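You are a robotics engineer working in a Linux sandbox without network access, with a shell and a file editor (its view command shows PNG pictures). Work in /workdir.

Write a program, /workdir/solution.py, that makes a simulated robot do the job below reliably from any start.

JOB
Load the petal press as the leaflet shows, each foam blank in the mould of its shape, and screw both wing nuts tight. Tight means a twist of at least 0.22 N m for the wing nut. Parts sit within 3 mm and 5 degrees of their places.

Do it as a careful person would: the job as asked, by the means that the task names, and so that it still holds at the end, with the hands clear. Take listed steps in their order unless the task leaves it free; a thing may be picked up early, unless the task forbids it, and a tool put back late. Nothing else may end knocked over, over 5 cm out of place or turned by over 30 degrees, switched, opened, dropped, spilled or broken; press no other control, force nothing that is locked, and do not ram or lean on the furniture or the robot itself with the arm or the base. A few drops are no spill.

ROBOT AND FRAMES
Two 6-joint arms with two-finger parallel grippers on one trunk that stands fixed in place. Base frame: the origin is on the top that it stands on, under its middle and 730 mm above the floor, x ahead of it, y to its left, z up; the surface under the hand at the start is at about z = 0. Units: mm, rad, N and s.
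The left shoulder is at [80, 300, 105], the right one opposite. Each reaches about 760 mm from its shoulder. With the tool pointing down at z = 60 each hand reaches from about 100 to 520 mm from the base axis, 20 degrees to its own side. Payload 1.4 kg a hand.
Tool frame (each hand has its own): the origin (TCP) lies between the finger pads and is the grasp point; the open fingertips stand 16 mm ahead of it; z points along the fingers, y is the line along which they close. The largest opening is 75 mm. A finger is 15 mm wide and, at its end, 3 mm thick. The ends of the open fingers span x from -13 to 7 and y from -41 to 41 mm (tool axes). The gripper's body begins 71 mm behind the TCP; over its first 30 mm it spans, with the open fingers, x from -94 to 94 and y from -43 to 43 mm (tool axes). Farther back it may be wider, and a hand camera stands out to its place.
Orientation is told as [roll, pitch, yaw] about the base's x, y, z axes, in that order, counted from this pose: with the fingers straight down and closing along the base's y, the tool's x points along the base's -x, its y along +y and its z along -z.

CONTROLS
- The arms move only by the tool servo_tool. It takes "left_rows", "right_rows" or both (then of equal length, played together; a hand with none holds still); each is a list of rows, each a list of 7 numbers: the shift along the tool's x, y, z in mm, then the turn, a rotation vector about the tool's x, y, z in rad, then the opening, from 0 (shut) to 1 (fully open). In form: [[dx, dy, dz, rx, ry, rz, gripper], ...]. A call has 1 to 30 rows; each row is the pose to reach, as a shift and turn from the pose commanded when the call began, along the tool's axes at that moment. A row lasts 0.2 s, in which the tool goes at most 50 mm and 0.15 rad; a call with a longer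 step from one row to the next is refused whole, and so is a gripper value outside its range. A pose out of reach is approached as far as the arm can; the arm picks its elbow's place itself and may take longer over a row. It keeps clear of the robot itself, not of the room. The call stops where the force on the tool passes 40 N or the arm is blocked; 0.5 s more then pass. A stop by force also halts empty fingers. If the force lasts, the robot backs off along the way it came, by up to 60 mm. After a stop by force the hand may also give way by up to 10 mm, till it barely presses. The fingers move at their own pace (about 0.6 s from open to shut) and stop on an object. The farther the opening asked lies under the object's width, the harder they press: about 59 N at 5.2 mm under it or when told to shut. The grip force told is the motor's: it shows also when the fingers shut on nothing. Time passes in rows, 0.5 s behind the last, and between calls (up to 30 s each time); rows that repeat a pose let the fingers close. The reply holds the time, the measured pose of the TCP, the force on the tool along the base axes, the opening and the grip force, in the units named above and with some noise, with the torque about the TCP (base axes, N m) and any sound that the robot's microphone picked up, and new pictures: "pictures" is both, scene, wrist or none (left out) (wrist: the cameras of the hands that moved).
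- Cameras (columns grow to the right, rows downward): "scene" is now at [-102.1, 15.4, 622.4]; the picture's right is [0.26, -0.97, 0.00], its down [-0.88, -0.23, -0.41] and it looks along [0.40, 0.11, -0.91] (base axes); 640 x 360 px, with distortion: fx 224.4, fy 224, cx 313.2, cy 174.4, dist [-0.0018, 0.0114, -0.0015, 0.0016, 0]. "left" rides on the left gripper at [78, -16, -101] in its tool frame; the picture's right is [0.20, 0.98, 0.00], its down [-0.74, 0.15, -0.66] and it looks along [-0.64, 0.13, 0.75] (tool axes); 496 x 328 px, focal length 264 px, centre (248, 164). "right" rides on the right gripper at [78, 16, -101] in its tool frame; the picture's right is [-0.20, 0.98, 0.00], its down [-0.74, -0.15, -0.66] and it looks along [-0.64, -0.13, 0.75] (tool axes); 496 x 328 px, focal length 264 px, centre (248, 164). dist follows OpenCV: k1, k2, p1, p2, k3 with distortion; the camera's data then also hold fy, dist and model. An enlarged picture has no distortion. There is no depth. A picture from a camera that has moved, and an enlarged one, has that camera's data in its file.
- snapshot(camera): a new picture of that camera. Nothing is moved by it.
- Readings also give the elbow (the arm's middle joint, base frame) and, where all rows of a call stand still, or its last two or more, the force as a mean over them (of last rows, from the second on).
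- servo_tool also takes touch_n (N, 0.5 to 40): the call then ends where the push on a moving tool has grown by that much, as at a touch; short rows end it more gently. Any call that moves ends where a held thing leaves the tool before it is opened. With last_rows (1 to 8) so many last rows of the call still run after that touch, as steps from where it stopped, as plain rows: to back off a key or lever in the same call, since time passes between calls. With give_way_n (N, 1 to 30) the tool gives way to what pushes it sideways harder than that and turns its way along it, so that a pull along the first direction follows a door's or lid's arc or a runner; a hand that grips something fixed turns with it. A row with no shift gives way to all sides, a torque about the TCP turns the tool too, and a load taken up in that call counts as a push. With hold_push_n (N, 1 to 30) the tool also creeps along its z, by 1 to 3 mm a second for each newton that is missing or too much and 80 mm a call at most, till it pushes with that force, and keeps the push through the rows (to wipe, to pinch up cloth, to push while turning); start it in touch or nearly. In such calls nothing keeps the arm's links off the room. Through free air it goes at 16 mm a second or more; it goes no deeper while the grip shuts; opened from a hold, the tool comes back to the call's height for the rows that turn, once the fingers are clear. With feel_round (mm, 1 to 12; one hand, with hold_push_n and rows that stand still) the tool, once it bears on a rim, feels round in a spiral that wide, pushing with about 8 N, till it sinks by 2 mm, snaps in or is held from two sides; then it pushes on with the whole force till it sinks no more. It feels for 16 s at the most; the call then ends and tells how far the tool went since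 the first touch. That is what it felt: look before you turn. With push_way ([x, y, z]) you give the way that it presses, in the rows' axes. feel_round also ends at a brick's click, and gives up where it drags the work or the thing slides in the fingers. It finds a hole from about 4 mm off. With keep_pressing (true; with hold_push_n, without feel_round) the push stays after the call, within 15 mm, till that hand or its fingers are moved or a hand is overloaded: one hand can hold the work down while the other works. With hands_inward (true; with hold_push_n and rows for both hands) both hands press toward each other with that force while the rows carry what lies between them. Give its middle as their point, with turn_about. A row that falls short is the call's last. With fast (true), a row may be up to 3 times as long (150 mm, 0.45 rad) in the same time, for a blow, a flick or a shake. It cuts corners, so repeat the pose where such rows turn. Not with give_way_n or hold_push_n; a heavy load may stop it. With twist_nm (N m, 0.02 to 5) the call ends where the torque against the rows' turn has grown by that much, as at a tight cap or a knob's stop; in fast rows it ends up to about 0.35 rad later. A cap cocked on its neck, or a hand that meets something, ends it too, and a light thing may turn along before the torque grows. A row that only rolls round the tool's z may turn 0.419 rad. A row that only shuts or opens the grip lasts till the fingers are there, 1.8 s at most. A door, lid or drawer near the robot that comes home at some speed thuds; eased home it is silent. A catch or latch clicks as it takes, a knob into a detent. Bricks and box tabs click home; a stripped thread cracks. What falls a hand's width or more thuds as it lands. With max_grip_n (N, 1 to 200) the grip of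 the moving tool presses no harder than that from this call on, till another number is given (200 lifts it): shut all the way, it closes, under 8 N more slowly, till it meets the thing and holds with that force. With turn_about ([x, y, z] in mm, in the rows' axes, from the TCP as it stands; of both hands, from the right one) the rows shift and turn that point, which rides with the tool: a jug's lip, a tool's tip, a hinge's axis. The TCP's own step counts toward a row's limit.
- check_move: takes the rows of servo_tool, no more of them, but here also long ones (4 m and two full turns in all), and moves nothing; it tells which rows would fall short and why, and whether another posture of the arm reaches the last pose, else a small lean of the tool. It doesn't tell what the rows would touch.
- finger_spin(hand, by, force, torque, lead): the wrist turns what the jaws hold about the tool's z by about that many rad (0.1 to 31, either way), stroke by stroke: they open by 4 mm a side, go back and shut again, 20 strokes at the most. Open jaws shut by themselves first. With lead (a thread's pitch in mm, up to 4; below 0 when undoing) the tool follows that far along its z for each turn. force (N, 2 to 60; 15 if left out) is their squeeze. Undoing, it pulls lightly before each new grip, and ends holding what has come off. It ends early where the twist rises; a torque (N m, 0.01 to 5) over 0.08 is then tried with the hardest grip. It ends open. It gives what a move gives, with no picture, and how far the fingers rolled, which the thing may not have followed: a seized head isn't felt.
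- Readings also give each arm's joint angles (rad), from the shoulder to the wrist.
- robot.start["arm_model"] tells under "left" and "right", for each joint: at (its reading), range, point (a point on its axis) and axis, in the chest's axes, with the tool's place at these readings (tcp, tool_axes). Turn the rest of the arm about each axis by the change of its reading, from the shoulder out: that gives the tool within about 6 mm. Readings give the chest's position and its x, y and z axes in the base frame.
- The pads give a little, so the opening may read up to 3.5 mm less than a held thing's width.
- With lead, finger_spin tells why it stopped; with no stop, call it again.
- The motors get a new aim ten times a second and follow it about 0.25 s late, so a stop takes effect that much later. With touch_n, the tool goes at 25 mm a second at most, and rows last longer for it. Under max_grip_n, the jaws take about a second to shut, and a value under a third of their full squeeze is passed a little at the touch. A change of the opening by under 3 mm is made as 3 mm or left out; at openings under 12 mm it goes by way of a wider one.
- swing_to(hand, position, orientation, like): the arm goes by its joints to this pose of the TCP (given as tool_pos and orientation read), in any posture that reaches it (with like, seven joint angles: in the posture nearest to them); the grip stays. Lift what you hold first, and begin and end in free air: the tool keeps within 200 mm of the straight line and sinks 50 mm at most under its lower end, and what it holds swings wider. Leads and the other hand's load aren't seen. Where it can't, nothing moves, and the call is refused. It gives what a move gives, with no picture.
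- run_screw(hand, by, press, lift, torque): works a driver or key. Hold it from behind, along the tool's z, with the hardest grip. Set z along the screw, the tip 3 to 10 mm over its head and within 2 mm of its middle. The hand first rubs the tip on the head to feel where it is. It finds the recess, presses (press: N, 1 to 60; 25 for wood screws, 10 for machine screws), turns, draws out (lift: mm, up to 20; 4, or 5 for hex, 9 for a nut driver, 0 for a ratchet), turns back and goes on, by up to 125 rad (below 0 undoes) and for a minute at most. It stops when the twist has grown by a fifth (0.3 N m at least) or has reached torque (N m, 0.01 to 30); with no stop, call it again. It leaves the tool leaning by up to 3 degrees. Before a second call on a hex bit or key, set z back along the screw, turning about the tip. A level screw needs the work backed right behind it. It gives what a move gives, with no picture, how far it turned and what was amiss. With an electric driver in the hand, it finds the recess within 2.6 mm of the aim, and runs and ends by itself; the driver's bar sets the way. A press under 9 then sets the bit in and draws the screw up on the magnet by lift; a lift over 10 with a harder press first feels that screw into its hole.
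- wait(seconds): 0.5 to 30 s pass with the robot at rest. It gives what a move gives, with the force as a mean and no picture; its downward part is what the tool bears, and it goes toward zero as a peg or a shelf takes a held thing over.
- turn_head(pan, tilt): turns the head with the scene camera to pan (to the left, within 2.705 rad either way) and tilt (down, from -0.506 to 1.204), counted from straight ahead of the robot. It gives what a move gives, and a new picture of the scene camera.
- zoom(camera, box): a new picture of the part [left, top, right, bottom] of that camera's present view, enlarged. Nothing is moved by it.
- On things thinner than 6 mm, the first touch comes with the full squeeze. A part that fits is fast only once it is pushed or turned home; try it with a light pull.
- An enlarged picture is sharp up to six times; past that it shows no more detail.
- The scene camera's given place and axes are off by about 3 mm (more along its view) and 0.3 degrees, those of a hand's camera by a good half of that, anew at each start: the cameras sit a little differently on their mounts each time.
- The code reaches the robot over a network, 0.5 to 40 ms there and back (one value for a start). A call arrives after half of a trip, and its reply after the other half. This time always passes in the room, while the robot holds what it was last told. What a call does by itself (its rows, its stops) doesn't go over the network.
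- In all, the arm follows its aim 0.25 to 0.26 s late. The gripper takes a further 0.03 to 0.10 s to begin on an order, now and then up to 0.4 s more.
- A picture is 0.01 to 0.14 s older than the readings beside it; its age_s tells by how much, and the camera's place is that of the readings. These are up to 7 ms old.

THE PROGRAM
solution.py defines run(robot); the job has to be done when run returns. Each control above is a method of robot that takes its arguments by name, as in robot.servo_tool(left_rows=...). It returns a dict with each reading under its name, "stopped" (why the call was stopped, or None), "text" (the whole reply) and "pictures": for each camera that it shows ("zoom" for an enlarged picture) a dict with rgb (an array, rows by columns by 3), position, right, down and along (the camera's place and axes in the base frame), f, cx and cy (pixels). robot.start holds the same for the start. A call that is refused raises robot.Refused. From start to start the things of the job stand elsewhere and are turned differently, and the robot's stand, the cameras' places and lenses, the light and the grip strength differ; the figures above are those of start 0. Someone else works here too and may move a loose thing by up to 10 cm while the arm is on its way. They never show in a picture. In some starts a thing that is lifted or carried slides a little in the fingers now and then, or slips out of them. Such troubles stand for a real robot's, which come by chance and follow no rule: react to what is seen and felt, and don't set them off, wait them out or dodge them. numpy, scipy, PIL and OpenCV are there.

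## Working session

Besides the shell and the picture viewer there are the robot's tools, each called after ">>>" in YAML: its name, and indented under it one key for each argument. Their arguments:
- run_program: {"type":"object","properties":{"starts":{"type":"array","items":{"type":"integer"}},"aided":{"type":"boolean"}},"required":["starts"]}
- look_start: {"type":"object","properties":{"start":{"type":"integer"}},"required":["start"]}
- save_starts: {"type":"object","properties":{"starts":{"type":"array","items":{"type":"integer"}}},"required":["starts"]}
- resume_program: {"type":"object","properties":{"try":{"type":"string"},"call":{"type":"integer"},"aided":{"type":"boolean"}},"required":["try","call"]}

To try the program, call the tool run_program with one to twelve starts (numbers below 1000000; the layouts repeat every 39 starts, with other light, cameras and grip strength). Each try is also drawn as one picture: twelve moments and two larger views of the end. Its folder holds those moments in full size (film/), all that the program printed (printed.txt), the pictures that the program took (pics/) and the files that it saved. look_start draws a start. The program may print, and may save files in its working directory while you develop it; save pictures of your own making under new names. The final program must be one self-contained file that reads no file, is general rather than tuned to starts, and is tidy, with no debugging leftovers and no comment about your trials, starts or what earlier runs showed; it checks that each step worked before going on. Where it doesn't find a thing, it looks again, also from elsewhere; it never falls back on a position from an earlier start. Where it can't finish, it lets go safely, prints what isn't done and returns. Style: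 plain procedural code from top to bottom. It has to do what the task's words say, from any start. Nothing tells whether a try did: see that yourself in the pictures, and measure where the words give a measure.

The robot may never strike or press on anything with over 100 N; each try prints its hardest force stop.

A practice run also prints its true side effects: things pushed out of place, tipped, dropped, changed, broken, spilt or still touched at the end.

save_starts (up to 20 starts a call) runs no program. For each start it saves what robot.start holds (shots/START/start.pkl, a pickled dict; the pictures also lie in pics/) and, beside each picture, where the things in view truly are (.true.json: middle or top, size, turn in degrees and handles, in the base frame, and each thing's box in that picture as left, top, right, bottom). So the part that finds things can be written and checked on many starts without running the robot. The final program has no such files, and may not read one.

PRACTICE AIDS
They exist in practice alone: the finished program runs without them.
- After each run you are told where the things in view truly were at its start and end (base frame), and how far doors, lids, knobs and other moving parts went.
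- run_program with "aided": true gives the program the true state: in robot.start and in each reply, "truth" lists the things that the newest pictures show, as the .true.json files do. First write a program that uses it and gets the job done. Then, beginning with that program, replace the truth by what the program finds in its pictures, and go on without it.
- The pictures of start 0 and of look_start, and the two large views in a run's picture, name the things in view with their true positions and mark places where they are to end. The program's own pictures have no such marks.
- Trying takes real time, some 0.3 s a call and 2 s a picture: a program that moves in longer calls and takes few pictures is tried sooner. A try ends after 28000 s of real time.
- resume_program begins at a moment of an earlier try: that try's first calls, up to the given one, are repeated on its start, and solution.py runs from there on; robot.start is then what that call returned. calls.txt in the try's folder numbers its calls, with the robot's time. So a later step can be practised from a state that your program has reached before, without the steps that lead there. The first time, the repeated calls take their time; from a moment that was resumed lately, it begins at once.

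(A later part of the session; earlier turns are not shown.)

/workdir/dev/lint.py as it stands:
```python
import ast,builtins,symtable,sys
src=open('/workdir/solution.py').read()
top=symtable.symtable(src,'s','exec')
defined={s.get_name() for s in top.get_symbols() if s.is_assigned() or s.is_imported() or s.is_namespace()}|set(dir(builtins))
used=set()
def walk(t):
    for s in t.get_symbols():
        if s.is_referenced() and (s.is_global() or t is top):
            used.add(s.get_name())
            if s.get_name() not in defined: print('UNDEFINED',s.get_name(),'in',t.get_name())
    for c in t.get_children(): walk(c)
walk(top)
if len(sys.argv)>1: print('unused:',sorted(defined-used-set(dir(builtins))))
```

```bash
cd /workdir && ls && wc -l src/*.py dev/*.py && cat build.sh && cat src/1_geometry.py src/2_models.py
```

```text
__pycache__
build.sh
dev
mont.py
old
pics
runs
shots
solution.py
src
start0
   147 src/1_geometry.py
   128 src/2_models.py
   150 src/3_filter.py
   205 src/4_vision.py
   230 src/5_motion.py
   209 src/6_survey.py
   263 src/7_handling.py
   202 src/8_job.py
    44 src/9_run.py
   134 dev/debug.py
    20 dev/e1.py
    20 dev/e10.py
    35 dev/e11.py
    34 dev/e12.py
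    49 dev/e13.py
    22 dev/e14.py
    19 dev/e2.py
    15 dev/e3.py
    29 dev/e4.py
    23 dev/e5.py
    28 dev/e6.py
    41 dev/e7.py
    49 dev/e8.py
    32 dev/e9.py
    10 dev/fits.py
    13 dev/lint.py
     5 dev/load.py
    11 dev/plot.py
    42 dev/r0.py
    23 dev/s1.py
     8 dev/sub.py
    23 dev/sv.py
  2263 total
#!/bin/bash
# ./build.sh            -> final solution (debug lines stripped)
# ./build.sh dev/x.py   -> development build
cd /workdir
if [ -z "$1" ]; then cat src/[1-9]*.py | grep -v '#D$' > solution.py
else cat src/[1-9]*.py dev/debug.py "$@" > solution.py; fi
python3 dev/lint.py; wc -l solution.py
"""Loads the petal press in the leaflet's order and screws both wing nuts tight.

The head camera surveys the table, and the hand cameras measure each thing before it is taken and each
place before something is put there. Every picture is fitted with a wire model of the thing. One Kalman
filter turns these fits into the poses of the things and the errors of the arms and cameras.

Units: mm, rad, N. A pose is a 4 x 4 matrix. A thing's frame lies in the middle of its underside, with x
along its length and z up.
"""
from functools import lru_cache
from itertools import product
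from types import SimpleNamespace

import cv2
import numpy as np
from scipy.linalg import block_diag
from scipy.spatial import ConvexHull
from scipy.spatial.transform import Rotation

DEG = np.pi / 180
HANDS = ("left", "right")
S = SimpleNamespace()  # all that the program knows of the robot and the table


class Setback(Exception):
    """A step has gone wrong and has to be begun again."""


# ---------------------------------------------------------------- poses and solids

def pose(place=(0, 0, 0), turn=(0, 0, 0)):
    T = np.eye(4)
    T[:3, :3] = cv2.Rodrigues(np.asarray(turn, float))[0]
    T[:3, 3] = place
    return T


def frame(place, *axes):
    T = pose(place)
    T[:3, :3] = np.transpose(axes)
    return T


def shift(x=0, y=0, z=0):
    return pose((x, y, z))


def turn(x=0, y=0, z=0):
    return pose(turn=(x, y, z))


def inv(T):
    return frame(-T[:3, 3] @ T[:3, :3], *T[:3, :3])


def apply(T, points):
    return np.asarray(points, float) @ T[:3, :3].T + T[:3, 3]


def nudge(T, d):
    """T after a shift and turn d along its own axes."""
    return T @ pose(d[:3], d[3:])


def between(A, B):
    """The shift and turn along A's axes that lead from A to B."""
    D = inv(A) @ B
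    return np.r_[D[:3, 3], Rotation.from_matrix(D[:3, :3]).as_rotvec()]


def heading(T):
    return np.arctan2(T[1, 0], T[0, 0])


def norm(v):
    return np.linalg.norm(v, axis=-1)


def oval(a, b, power=1.0, corners=20):
    t = np.arange(corners) * 2 * np.pi / corners
    return np.c_[a * np.cos(t), b * np.sign(np.sin(t)) * np.abs(np.sin(t)) ** power]


def solid(corners, spacing=3.0):
    """A convex body: its planes, and points along its edges with the tangent and the two faces' normals."""
    corners = np.array(list(corners), float)
    hull = ConvexHull(corners)
    edges = []
    for face, (triangle, neighbours) in enumerate(zip(hull.simplices, hull.neighbors)):
        for k, other in enumerate(neighbours):
            n1, n2 = hull.equations[face, :3], hull.equations[other, :3]
            if other > face and n1 @ n2 < 0.9999:
                a, b = corners[np.delete(triangle, k)]
                count = max(1, round(norm(b - a) / spacing))
                edges += [[*(a + (b - a) * (i + 0.5) / count), *((b - a) / norm(b - a)), *n1, *n2]
                          for i in range(count)]
    return SimpleNamespace(planes=np.unique(hull.equations.round(6), axis=0), edges=np.array(edges), corners=corners)


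def box(xs, ys, zs, spacing=3.0):
    return solid(product(xs, ys, zs), spacing)


def prism(outline, z0, z1, spacing=3.0):
    return solid([(x, y, z) for x, y in outline for z in (z0, z1)], spacing)


def rim(outline, z):
    """Edge points round a hole in a level face."""
    along = np.roll(outline, -1, axis=0) - outline
    tx, ty = (along / norm(along)[:, None]).T
    zero = np.zeros(len(outline))
    return np.c_[outline + along / 2, zero + z, tx, ty, zero, zero, zero, zero + 1, -ty, tx, zero]


def shape(solids, rims=()):
    edges = np.vstack([s.edges for s in solids] + list(rims))
    points = np.vstack([s.corners for s in solids] + [edges[:, :3]])
    return SimpleNamespace(solids=solids, edges=edges, points=points, radius=norm(points).max())


def outside(body, points):
    """How far each point lies outside a shape, at the least."""
    return np.min([(points @ s.planes[:, :3].T + s.planes[:, 3]).max(axis=1) for s in body.solids], axis=0)


def gap(a, A, b, B):
    """The distance between shape a at pose A and shape b at pose B."""
    D = inv(A) @ B
    if norm(D[:3, 3]) > a.radius + b.radius + 30:
        return 30.0
    return min(outside(a, apply(D, b.points)).min(), outside(b, apply(inv(D), a.points)).min())


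def hidden(body, eye, points, margin):
    """Which points the shape, grown by margin, hides from the eye (all in the shape's frame)."""
    result = np.zeros(len(points), bool)
    for s in body.solids:
        a = s.planes[:, :3] @ eye + s.planes[:, 3] - margin
        b = points @ s.planes[:, :3].T + s.planes[:, 3] - margin
        t = a / np.where(a == b, 1e-9, a - b)
        enter = np.where((a > 0) & (b <= 0), t, 0).max(axis=1, initial=0)
        leave = np.where((a <= 0) & (b > 0), t, 1).min(axis=1, initial=1)
        result |= ~((a > 0) & (b > 0)).any(axis=1) & (enter < leave)
    return result


# ---------------------------------------------------------------- the kit

LAYERS = (("blue", "leaf"), ("orange", "lily"), ("teal", "tulip"))  # the leaflet's moulds and blanks, bottom up
BLANKS = {"leaf": (44.5, 17.0, 2.0), "lily": (40.5, 19.5, 1.37), "tulip": (32.5, 21.0, 0.95)}
STUD_X, STUD_R, STUD_TOP = 70.0, 4.0, 118.0
BASE_H, PLATE_H, BAR_H, BLANK_H, WASHER_H = 14.0, 12.0, 14.0, 3.0, 2.0
BOARD_H, PEDESTAL_H = 6.0, 14.0
HUB_R, HUB_H, PITCH, THREAD_TOP = 8.25, 11.65, 1.25, 109.3  # a nut slides on freely down to THREAD_TOP
WING = ((8, 3.2), (13.8, 4.7), (19.6, 12.8), (18.7, 19.2), (17.5, 20.7), (15.7, 21.4), (12.3, 21.1), (10.9, 20.2), (6.8, 11.2))
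TIGHT = 0.22


def plate_shape(width, height, rims=()):
    holes = [rim(oval(4.9, 4.9) + (x, 0), height) for x in (-STUD_X, STUD_X)]
    return shape([box((-85, 85), (-width / 2, width / 2), (0, height))], holes + list(rims))


def kit_shapes():
    studs = [prism(oval(STUD_R, STUD_R, corners=16) + (x, 0), BASE_H, STUD_TOP) for x in (-STUD_X, STUD_X)]
    wings = [solid([(x, side * r, z) for r, z in WING for x in (-1.65, 1.65)], 1.5) for side in (-1, 1)]
    shapes = {"base": shape([box((-100, 100), (-50, 50), (0, BASE_H))] + studs), "bar": plate_shape(48, BAR_H)}
    for colour, blank in LAYERS:
        a, b, power = BLANKS[blank]
        shapes[colour + " mould"] = plate_shape(56, PLATE_H, [rim(oval(a + 1, b + 1, power), PLATE_H)])
        shapes[colour + " cover"] = plate_shape(56, PLATE_H)
        shapes[blank] = shape([prism(oval(a, b, power), 0, BLANK_H)])
    for k in "12":
        shapes["washer " + k] = shape([prism(oval(12, 12, corners=36), 0, WASHER_H)], [rim(oval(4.7, 4.7), WASHER_H)])
        shapes["nut " + k] = shape([prism(oval(HUB_R, HUB_R, corners=32), 0, HUB_H, 1.5)] + wings)
    return shapes


SHAPES = kit_shapes()


def grip_width(name):
    return 2 * SHAPES[name].points[:, 1].max()


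def kind_of(name):
    return "blank" if name in BLANKS else name.split()[0] if name.startswith(("base", "washer", "nut")) else "plate"


# ---------------------------------------------------------------- the robot

# Joints, the same way round for both arms: base yaw, shoulder, elbow and wrist pitch, wrist yaw, roll.
ARM_FOOT = {"left": np.array([60.0, 300.0, 0.0]), "right": np.array([60.0, -300.0, 0.0])}
SHOULDER_OUT, SHOULDER_UP, UPPER_ARM, WRIST_LINK = 20.1, 104.9, 264.0, 74.0
FOREARM, FOREARM_BEND = np.hypot(245.0, 60.0), np.arctan2(60.0, 245.0)
WRIST_IN_TOOL = np.array([-44.0, 0.0, -166.3])
JOINT_LOW = np.array([-2.55, -1.536, 0.035, -1.536, -1.536, -2.059])
JOINT_HIGH = np.array([2.55, 2.059, 3.054, 1.536, 1.536, 2.059])
FULL_OPENING, FINGERTIP = 75.0, 14.0
FINGER = ((13.4, -5.3, -0.3, 2.5), (-13.15, -30.0, 0.8, 7.2), (-56.0, -61.5, 2.5, 25.1))  # z, rear x, inner, outer y
MOUNT = {hand: shift(77.6, 16.1 * side, -101.2) @ turn(z=0.204 * side) @ turn(y=-0.7163) @ turn(z=np.pi / 2)
         for hand, side in zip(HANDS, (-1, 1))}  # the hand cameras in the tool frames
HAND_BODY = shape([box((-94, 8), (-48, 48), (-101, -64), 8)])
DOWN = turn(y=np.pi)  # the tool pointing straight down


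@lru_cache(maxsize=None)
def finger_shape(opening, spacing=3.0):
    levels = [[(x, opening / 2 + y, z) for x in (rear, 6.5) for y in (inner, outer)] for z, rear, inner, outer in FINGER]
    fingers = shape([solid(np.array(a + b) * (1, side, 1), spacing) for a, b in zip(levels, levels[1:]) for side in (-1, 1)])
    fingers.edges = fingers.edges[(np.abs(fingers.edges[:, 5]) > 0.1) | (fingers.edges[:, 2] > 0)]  # not the seams
    return fingers


@lru_cache(maxsize=None)
def hand_shape(hand, opening):
    """Fingers, body, wrist motor and camera, for keeping clear of things."""
    y = MOUNT[hand][1, 3]
    parts = [box((-94, 8), (-58, 58), (-101, -56), 8), box((-80, -8), (-36, 36), (-205, -101), 12),
             box((58, 96), (y - 19, y + 19), (-122, -82), 8), box((0, 70), (y - 14, y + 14), (-135, -100), 12)]
    return shape(finger_shape(opening, 5.0).solids + parts)


def arm_points(hand, q):
    """Shoulder, elbow, wrist pitch joint and wrist centre."""
    out, up = np.array([np.cos(q[0]), np.sin(q[0]), 0]), np.array([0, 0, 1.0])
    points = [ARM_FOOT[hand] + SHOULDER_OUT * out + SHOULDER_UP * up]
    for length, angle in ((UPPER_ARM, q[1]), (FOREARM, q[1] + q[2] - FOREARM_BEND), (WRIST_LINK, q[1] + q[2] + q[3])):
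        points.append(points[-1] + length * (np.sin(angle) * out + np.cos(angle) * up))
    return np.array(points)


def arm_shape(hand, q):
    """The arm's pillar and links in the base frame."""
    joints = np.vstack([ARM_FOOT[hand], arm_points(hand, q)])
    ball = np.array([c for c in product((-1, 0, 1), repeat=3) if any(c)])
    ball = ball / norm(ball)[:, None]
    return shape([solid(np.vstack([a + r * ball, b + r * ball]), 40)
                  for a, b, r in zip(joints, joints[1:], (55, 55, 50, 50))])


def forward(hand, q):
    T = turn(z=q[0]) @ turn(y=q[1] + q[2] + q[3]) @ turn(x=-q[4]) @ turn(z=q[5])
    T[:3, 3] = arm_points(hand, q)[-1] - T[:3, :3] @ WRIST_IN_TOOL
    return T


def backward(hand, T):
    """The joint angles for a tool pose; the arm is stretched out where the pose is too far away."""
    wrist = apply(T, WRIST_IN_TOOL) - ARM_FOOT[hand]
    yaw = np.arctan2(wrist[1], wrist[0])
    M = turn(z=-yaw) @ T
    pitch = np.arctan2(M[0, 2], M[2, 2]) % (2 * np.pi)
    out = np.hypot(*wrist[:2]) - SHOULDER_OUT - WRIST_LINK * np.sin(pitch)
    up = wrist[2] - SHOULDER_UP - WRIST_LINK * np.cos(pitch)
    bend = np.arccos(np.clip((out ** 2 + up ** 2 - UPPER_ARM ** 2 - FOREARM ** 2) / (2 * UPPER_ARM * FOREARM), -1, 1))
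    shoulder = np.arctan2(out, up) - np.arctan2(FOREARM * np.sin(bend), UPPER_ARM + FOREARM * np.cos(bend))
    elbow = bend + FOREARM_BEND
    return np.array([yaw, shoulder, elbow, pitch - shoulder - elbow, np.arcsin(np.clip(M[1, 2], -1, 1)),
                     np.arctan2(M[1, 0], M[1, 1])])


def joint_room(q):
    """How far the joints are from their limits, and the arm from being stretched out or over its own foot."""
    out = (arm_points("left", np.r_[0, q[1:]])[-1] - ARM_FOOT["left"])[0]
    return min((q - JOINT_LOW).min(), (JOINT_HIGH - q).min(), q[2] - FOREARM_BEND - 0.35, (out - 70) / 300)


def read_pose(reply, hand):
    T = pose(reply[hand + "_tool_pos"])
    T[:3, :3] = Rotation.from_euler("xyz", reply[hand + "_orientation"]).as_matrix() @ DOWN[:3, :3]
    return T
```

```bash
cd /workdir && cat src/3_filter.py src/4_vision.py
```

```text
# ---------------------------------------------------------------- the filter

# A joint's true angle differs from its reading by its zero, by its backlash and sag, and by a rest, its play.
BACKLASH = np.array([0.15, 0.04, 0.02, 0.045, 0.07, 0.03]) * DEG
SAG = np.array([0.0, 0.27, 0.2, 0.2, 0.13, 0.06]) * DEG
PLAY = np.array([0.09, 0.09, 0.09, 0.13, 0.11, 0.15]) * DEG
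HOME = np.array([0, 25, 75, 80, 0, 0]) * DEG  # here the TCP's place is read truly


def spread(x, y, z, roll, pitch, yaw):
    """Standard deviations of a pose, from mm and degrees."""
    return np.array([x, y, z, roll * DEG, pitch * DEG, yaw * DEG])


def reset_state(key, sigma):
    """Starts an estimate anew: zero, with these standard deviations and no ties to the others."""
    if key not in S.slot:
        S.slot[key] = np.arange(len(sigma)) + len(S.x)
        S.x, S.P = np.r_[S.x, np.zeros(len(sigma))], block_diag(S.P, np.eye(len(sigma)))
    k = S.slot[key]
    S.x[k] = S.P[k, :] = S.P[:, k] = 0
    S.P[k, k] = np.square(sigma)


def start_filter():
    S.slot, S.x, S.P, S.things = {}, np.zeros(0), np.zeros((0, 0)), {}
    reset_state("scene", spread(3, 3, 7, 0.35, 0.35, 0.35))
    for hand in HANDS:
        reset_state(hand + " zeros", np.array([0.7, 0.8, 0.8, 3.2, 2.0, 2.5]) * DEG)
        reset_state(hand + " foot", (30, 20, 15))
        reset_state(hand + " sag", np.array([0.01, 0.2, 0.3, 0.15, 0.12, 0.1]) * DEG)
        reset_state(hand + " backlash", BACKLASH / 2)
        reset_state(hand + " play", PLAY)
        reset_state(hand + " mount", spread(1.5, 1.5, 3, 0.25, 0.25, 0.25))
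        insist(lambda x: (tool_at(hand, HOME, x) - forward(hand, HOME))[:3, 3], (2, 1.5, 2), hand)


def joint_errors(hand, q, x):
    """What the true joint angles have beyond the read ones."""
    zeros, sag, backlash, play = (x[S.slot[hand + key]] for key in (" zeros", " sag", " backlash", " play"))
    pitch = q[1] + q[2] + q[3]
    wrist = np.sin(pitch) * np.cos(q[4])
    elbow = np.sin(q[1] + q[2] - FOREARM_BEND) + 0.4 * wrist
    roll = np.sin(pitch) * np.sin(q[5]) - np.cos(pitch) * np.sin(q[4]) * np.cos(q[5])
    load = np.r_[0, 1.3 * np.sin(q[1]) + elbow, elbow, np.tanh([wrist / 0.3, np.cos(pitch) * np.sin(q[4]) / 0.25, roll / 0.5])]
    return zeros + (SAG + sag) * load - (BACKLASH + backlash) * S.arms[hand].slack + play


def tool_at(hand, q, x=None):
    x = S.x if x is None else x
    return pose(x[S.slot[hand + " foot"]]) @ forward(hand, q + joint_errors(hand, q, x))


def tool_pose(hand, x=None):
    return tool_at(hand, S.arms[hand].q, x)


def joints_for(hand, T):
    """The joint readings at which the tool truly stands at T."""
    q = backward(hand, pose(-S.x[S.slot[hand + " foot"]]) @ T)
    return q - joint_errors(hand, q - joint_errors(hand, q, S.x), S.x)


def holder_pose(holder, x):
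    """The pose of what a thing moves with: a hand, the press's base or, as None, the table."""
    return tool_pose(holder, x) if holder in HANDS else thing_pose(holder, x) if holder else np.eye(4)


def held_pose(name, x=None):
    """A thing's pose in the frame of its holder."""
    return nudge(S.things[name].anchor, (S.x if x is None else x)[S.slot[name]])


def thing_pose(name, x=None):
    return holder_pose(S.things[name].holder, x) @ held_pose(name, x)


def eye_pose(view, x=None):
    x = S.x if x is None else x
    if view.camera == "scene":
        return nudge(view.given, x[S.slot["scene"]])
    return nudge(tool_pose(view.camera, x) @ MOUNT[view.camera], x[S.slot[view.camera + " mount"]])


def jacobian(function, *owners):
    """The derivative of function(x) by the states of these things, hands or the head."""
    owners = {*owners, *(S.things[name].holder for name in owners if name in S.things)}
    keys = [key for key in S.slot if key in owners or key.split()[0] in owners & set(HANDS)]
    here = function(S.x)
    J = np.zeros((len(here), len(S.x)))
    for i in np.concatenate([S.slot[key] for key in keys]):
        x = S.x.copy()
        x[i] += 1e-5
        J[:, i] = (function(x) - here) / 1e-5
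    return J


def pose_jacobian(function, *owners):
    here = function(S.x)
    return jacobian(lambda x: between(here, function(x)), *owners)


def update(J, information, pull, floor=0):
    """A Kalman update by a measurement of J x, given as its information and information times residual."""
    gain = S.P @ J.T @ np.linalg.inv(np.eye(len(J)) + information @ (J @ S.P @ J.T + floor))
    S.x = S.x + gain @ pull
    S.P = S.P - gain @ information @ J @ S.P
    S.P = (S.P + S.P.T) / 2


def insist(residual, sigma, *owners):
    """Tells the filter that residual(x) is zero within sigma."""
    information = np.diag(1 / np.square(sigma))
    update(jacobian(residual, *owners), information, -information @ residual(S.x))


def loosen(key, sigma):
    S.P[S.slot[key], S.slot[key]] += np.square(sigma)


def set_thing(name, T, sigma, holder=None):
    S.things[name] = SimpleNamespace(anchor=T, holder=holder)
    reset_state(name, sigma)


def attach(name, holder):
    """From now on the thing moves with this holder."""
    def local(x):
        return inv(holder_pose(holder, x)) @ thing_pose(name, x)

    F = np.eye(len(S.x))
    F[S.slot[name]] = pose_jacobian(local, name, holder)
    S.things[name] = SimpleNamespace(anchor=local(S.x), holder=holder)
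    S.x[S.slot[name]] = 0
    S.P = F @ S.P @ F.T


def note_joints(hand, q):
    """Takes new joint readings; a joint that has moved has a new play."""
    arm = S.arms[hand]
    kept = np.exp(-np.abs(q - arm.q) / 0.08)
    k = S.slot[hand + " play"]
    S.x[k] *= kept
    S.P[k, :] *= kept[:, None]
    S.P[:, k] *= kept
    loosen(hand + " play", PLAY * np.sqrt(1 - kept ** 2))
    arm.slack = np.clip(arm.slack + (q - arm.q) / (0.15 * DEG), -1, 1)
    arm.q = q


# ---------------------------------------------------------------- fitting models to pictures

NO_FIT = SimpleNamespace(quality=0.0, merit=-np.inf)


def as_view(camera, picture):
    given = frame(picture["position"], picture["right"], picture["down"], picture["along"])
    given[:3, :3] = Rotation.from_matrix(given[:3, :3]).as_matrix()
    return SimpleNamespace(camera=camera, given=given, rgb=picture["rgb"], f=picture["f"], blurred={},
                           centre=np.array([picture["cx"], picture["cy"]]), size=np.array(picture["rgb"].shape[1::-1]))


def project(view, points):
    """Pixels of points in the camera's frame."""
    return view.centre + view.f * points[..., :2] / np.maximum(points[..., 2:], 1)


def in_picture(view, pixels, margin=3):
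    return ((pixels > margin) & (pixels < view.size - margin)).all(axis=-1)


def snapshot(hand):
    return as_view(hand, S.robot.snapshot(camera=hand)["pictures"][hand])


def zoom(camera, points, most=6):
    """An enlarged picture that holds these points of the base frame, or None if they are out of view."""
    lens = S.lenses[camera]
    pixels = project(lens, apply(inv(eye_pose(lens)), points))
    if not in_picture(lens, pixels.mean(axis=0), -10):
        return None
    low, high = pixels.min(axis=0), pixels.max(axis=0)
    half = lens.size / 2 * np.clip(((high - low + 8) / lens.size).max(), 1 / most, 1)
    middle = np.clip((low + high) / 2, half, lens.size - half)
    corners = [int(v) for v in (*np.ceil(middle - half), *np.floor(middle + half))]
    return as_view(camera, S.robot.zoom(camera=camera, box=corners)["pictures"]["zoom"])


def blurred(view, sigma):
    if sigma not in view.blurred:
        view.blurred[sigma] = cv2.GaussianBlur(view.rgb.astype(np.float32), (0, 0), sigma)
    return view.blurred[sigma]


def sample(image, pixels):
    grid = (pixels - 0.5).astype(np.float32).reshape(len(pixels), -1, 2)
    values = cv2.remap(image, grid[..., 0], grid[..., 1], cv2.INTER_LINEAR, borderMode=cv2.BORDER_REPLICATE)
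    return values.reshape(pixels.shape[:-1] + image.shape[2:])


def blockers_for(view, name):
    """The shapes that may hide a thing, each with its pose in the camera's frame."""
    found = [(SHAPES[other], thing_pose(other)) for other in S.things if other != name]
    for hand in HANDS:
        opening = round(S.arms[hand].opening)
        if hand != view.camera:
            found += [(hand_shape(hand, opening), tool_pose(hand)), (arm_shape(hand, S.arms[hand].q), np.eye(4))]
        else:
            found += [(HAND_BODY, tool_pose(hand))] + [(finger_shape(opening), tool_pose(hand))] * (name != "fingers")
    back = inv(eye_pose(view))
    return [(body, back @ T) for body, T in found]


def visible_edges(view, body, Z, blockers):
    """The edge points of a shape at pose Z in the camera's frame that show, and whether each is on its outline."""
    eye, E = inv(Z)[:3, 3], body.edges
    facing = [((eye - E[:, :3]) * E[:, k:k + 3]).sum(axis=1) > 0 for k in (6, 9)]
    on_outline = facing[0] != facing[1]
    sharp = (E[:, 6:9] * E[:, 9:12]).sum(axis=1) < 0.5
    k = np.flatnonzero((on_outline | facing[0] & sharp) & (apply(Z, E[:, :3])[:, 2] > 20))
    k = k[in_picture(view, project(view, apply(Z, E[k, :3])))]
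    k = k[~hidden(body, eye, E[k, :3], -0.3)]
    for other, B in blockers:
        k = k[~hidden(other, inv(B)[:3, 3], apply(inv(B) @ Z, E[k, :3]), 0.3)]
    return E[k], on_outline[k]


def edge_pixels(view, edges, Z):
    """The pixels of edge points, their outward normals in the picture, and how the pixels move with the pose."""
    points = apply(Z, edges[:, :3])
    pixels = project(view, points)
    lens = np.zeros((len(points), 2, 3))
    lens[:, 0, 0] = lens[:, 1, 1] = 1
    lens[:, :, 2] = -points[:, :2] / points[:, 2:]
    G = lens @ Z[:3, :3] * (view.f / points[:, 2])[:, None, None]
    tangent = np.einsum("nij,nj->ni", G, edges[:, 3:6])
    normal = tangent[:, ::-1] * (1, -1) / np.maximum(norm(tangent), 1e-9)[:, None]
    outward = np.einsum("ni,nij,nj->n", normal, G, edges[:, 6:9] + edges[:, 9:12])
    return pixels, normal * np.where(outward < 0, -1, 1)[:, None], np.concatenate([G, np.cross(edges[:, None, :3], G)], 2)


def nearest_edges(view, pixels, normals, reach):
    """How far along each normal the likeliest edge lies, and how clear it is (0 to 1)."""
    steps = np.arange(-np.ceil(reach) - 1.5, np.ceil(reach) + 1.6, 0.5)
    line = pixels[:, None] + steps[:, None] * normals[:, None]
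    aside = normals[:, None, ::-1] * (1, -1)
    colours = sum(sample(blurred(view, 0.7), line + k * aside) for k in (-1, 0, 1)) / 3
    slope, steps = norm(colours[:, 2:] - colours[:, :-2]), steps[2:-2]
    before, here, after = slope[:, :-2], slope[:, 1:-1], slope[:, 2:]
    likely = ((here >= before) & (here > after) & (here > 2)) * np.sqrt(here) * np.exp(-(steps / reach) ** 2)
    best = np.arange(len(pixels)), likely.argmax(axis=1)
    a, b, c = before[best], here[best], after[best]
    offsets = steps[best[1]] + 0.25 * np.clip((a - c) / np.minimum(a - 2 * b + c, -1e-6), -1, 1)
    return offsets, (likely[best] > 0) * b ** 2 / (b ** 2 + 36)


def edge_maps(view, sigma):
    """For eight directions of the normal, how clear an edge there is near each pixel."""
    dx, dy = (cv2.Sobel(blurred(view, 1.0), cv2.CV_32F, *order) / 8 for order in ((1, 0), (0, 1)))
    slopes = [norm(dx * np.cos(a) + dy * np.sin(a)) for a in np.arange(8) * np.pi / 8]
    clear = [np.maximum(slopes[k] - slopes[k - 4], 0) ** 2 for k in range(8)]
    size = np.ones((2 * round(sigma) + 1,) * 2)
    return np.array([cv2.GaussianBlur(cv2.dilate(c / (c + 40), size), (0, 0), sigma) for c in clear])


def likely_starts(view, edges, weights, Z, prior):
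    """Changes of the pose Z, drawn from the prior, that lay the edges on edges of the picture."""
    pixels, normals, G = edge_pixels(view, edges, Z)
    doubt = np.median(np.sqrt(np.einsum("nij,jk,nik->n", G, prior, G)))
    starts = np.zeros((1, 6))
    if doubt < 2:
        return starts
    few = slice(None, None, 1 + len(edges) // 160)
    bins = np.round(np.arctan2(normals[few, 1], normals[few, 0]) * 8 / np.pi).astype(int) % 8
    root, random = np.linalg.cholesky(prior), np.random.default_rng(0)
    for width in (1.3, 0.4, 0.15):
        draws = np.vstack([starts, (starts[:, None] + width * random.normal(size=(len(starts), 3000 // len(starts), 6)))
                          .reshape(-1, 6)])
        moved = pixels[few] + np.einsum("nij,mj->mni", G[few], draws @ root.T)
        u, v = np.moveaxis(np.clip(moved, 0, view.size - 1).astype(int), -1, 0)
        maps = edge_maps(view, np.clip(doubt * width / 8, 0.7, 4))
        scores = maps[bins, v, u] @ weights[few] / weights[few].sum() - 0.004 * (draws ** 2).sum(axis=1)
        chosen = []
        while len(chosen) < (20 if width > 0.2 else 5) and scores.max() > -1:
            chosen.append(scores.argmax())
            scores[np.abs(moved[:, ::8] - moved[chosen[-1], ::8]).max(axis=(1, 2)) < 2 + doubt * width / 4] = -1
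        starts = draws[chosen]
    return np.vstack([np.zeros(6), starts @ root.T])


def refine(view, body, Z, prior, blockers, d):
    """Fits the edges from the change d of the pose Z on; blur may swell or shrink the outline a little."""
    stiffness = block_diag(np.linalg.inv(prior), 1 / 0.35 ** 2)
    for reach in (6, 4, 3, 2, 1.5, 1.5):
        if reach in (6, 2):
            edges, on_outline = visible_edges(view, body, nudge(Z, d), blockers)
            if len(edges) < 8:
                return NO_FIT
            weights = np.where(on_outline, 1, 0.5)
        pixels, normals, G = edge_pixels(view, edges, nudge(Z, d))
        offsets, clear = nearest_edges(view, pixels, normals, reach)
        J, change = np.c_[np.einsum("ni,nij->nj", normals, G), on_outline], np.zeros(7)
        for scale in np.geomspace(reach, max(0.6, reach / 4), 5):
            w = 0.5 * weights * clear / (1 + ((offsets - J @ change) / scale) ** 2) ** 2
            H = (J.T * w) @ J
            change = np.linalg.solve(H + stiffness, (J.T * w) @ offsets - stiffness[:, :6] @ d)
        d = between(Z, nudge(nudge(Z, d), change[:6]))
    quality = np.average(clear / (1 + (offsets - J @ change) ** 4), weights=weights)
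    information = H[:6, :6] - np.outer(H[6, :6], H[6, :6]) / (H[6, 6] + stiffness[6, 6])
    return SimpleNamespace(d=d, information=information, pull=(stiffness[:6, :6] + information) @ d, quality=quality,
                           count=len(edges),  #D
                           merit=quality - 0.004 * d @ stiffness[:6, :6] @ d)


def fit(view, body, Z, prior, blockers):
    edges, on_outline = visible_edges(view, body, Z, blockers)
    if len(edges) < 8:
        return NO_FIT
    starts = likely_starts(view, edges, np.where(on_outline, 1, 0.5), Z, prior)
    return max((refine(view, body, Z, prior, blockers, d) for d in starts), key=lambda f: f.merit)


def observe(view, name, least=0.55):
    """Fits a thing, or the camera's own fingers, in a picture just taken, and learns from it if it is there."""
    if view is None:
        return False
    if name == "fingers":
        body, target = finger_shape(S.arms[view.camera].opening), lambda x: tool_pose(view.camera, x)
    else:
        body, target = SHAPES[name], lambda x: thing_pose(name, x)

    def relative(x):
        return inv(eye_pose(view, x)) @ target(x)

    J = pose_jacobian(relative, name, view.camera)
    floor = np.diag(spread(0.25, 0.25, 0.3, 0.15, 0.15, 0.1) ** 2)
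    Z, prior, blockers = relative(S.x), J @ S.P @ J.T + floor, blockers_for(view, name)
    found = fit(view, body, Z, prior, blockers)
    if found.quality < 0.72 and name != "fingers":
        wider = fit(view, body, Z, 4 * prior + np.diag(spread(4, 4, 1, 0.5, 0.5, 2.5) ** 2), blockers)
        found = wider if wider.quality > found.quality + 0.1 else found
    if found.quality < least:
        debug_fit(view, name, body, Z, found, 0)  #D
        return False
    d = np.linalg.solve(np.linalg.inv(prior) + found.information, found.pull)
    surprise = d @ np.linalg.solve(prior, d)
    debug_fit(view, name, body, Z, found, surprise)  #D
    if surprise > 20 and view.camera != "scene":
        loosen(view.camera + " play", 2 * PLAY)
    if surprise > 50 and name != "fingers":
        loosen(name, np.abs(found.d) * ((1, 1, 0, 0, 0, 1) if name == "base" else 1))
    update(J, found.information, found.pull, floor)
    return True
```

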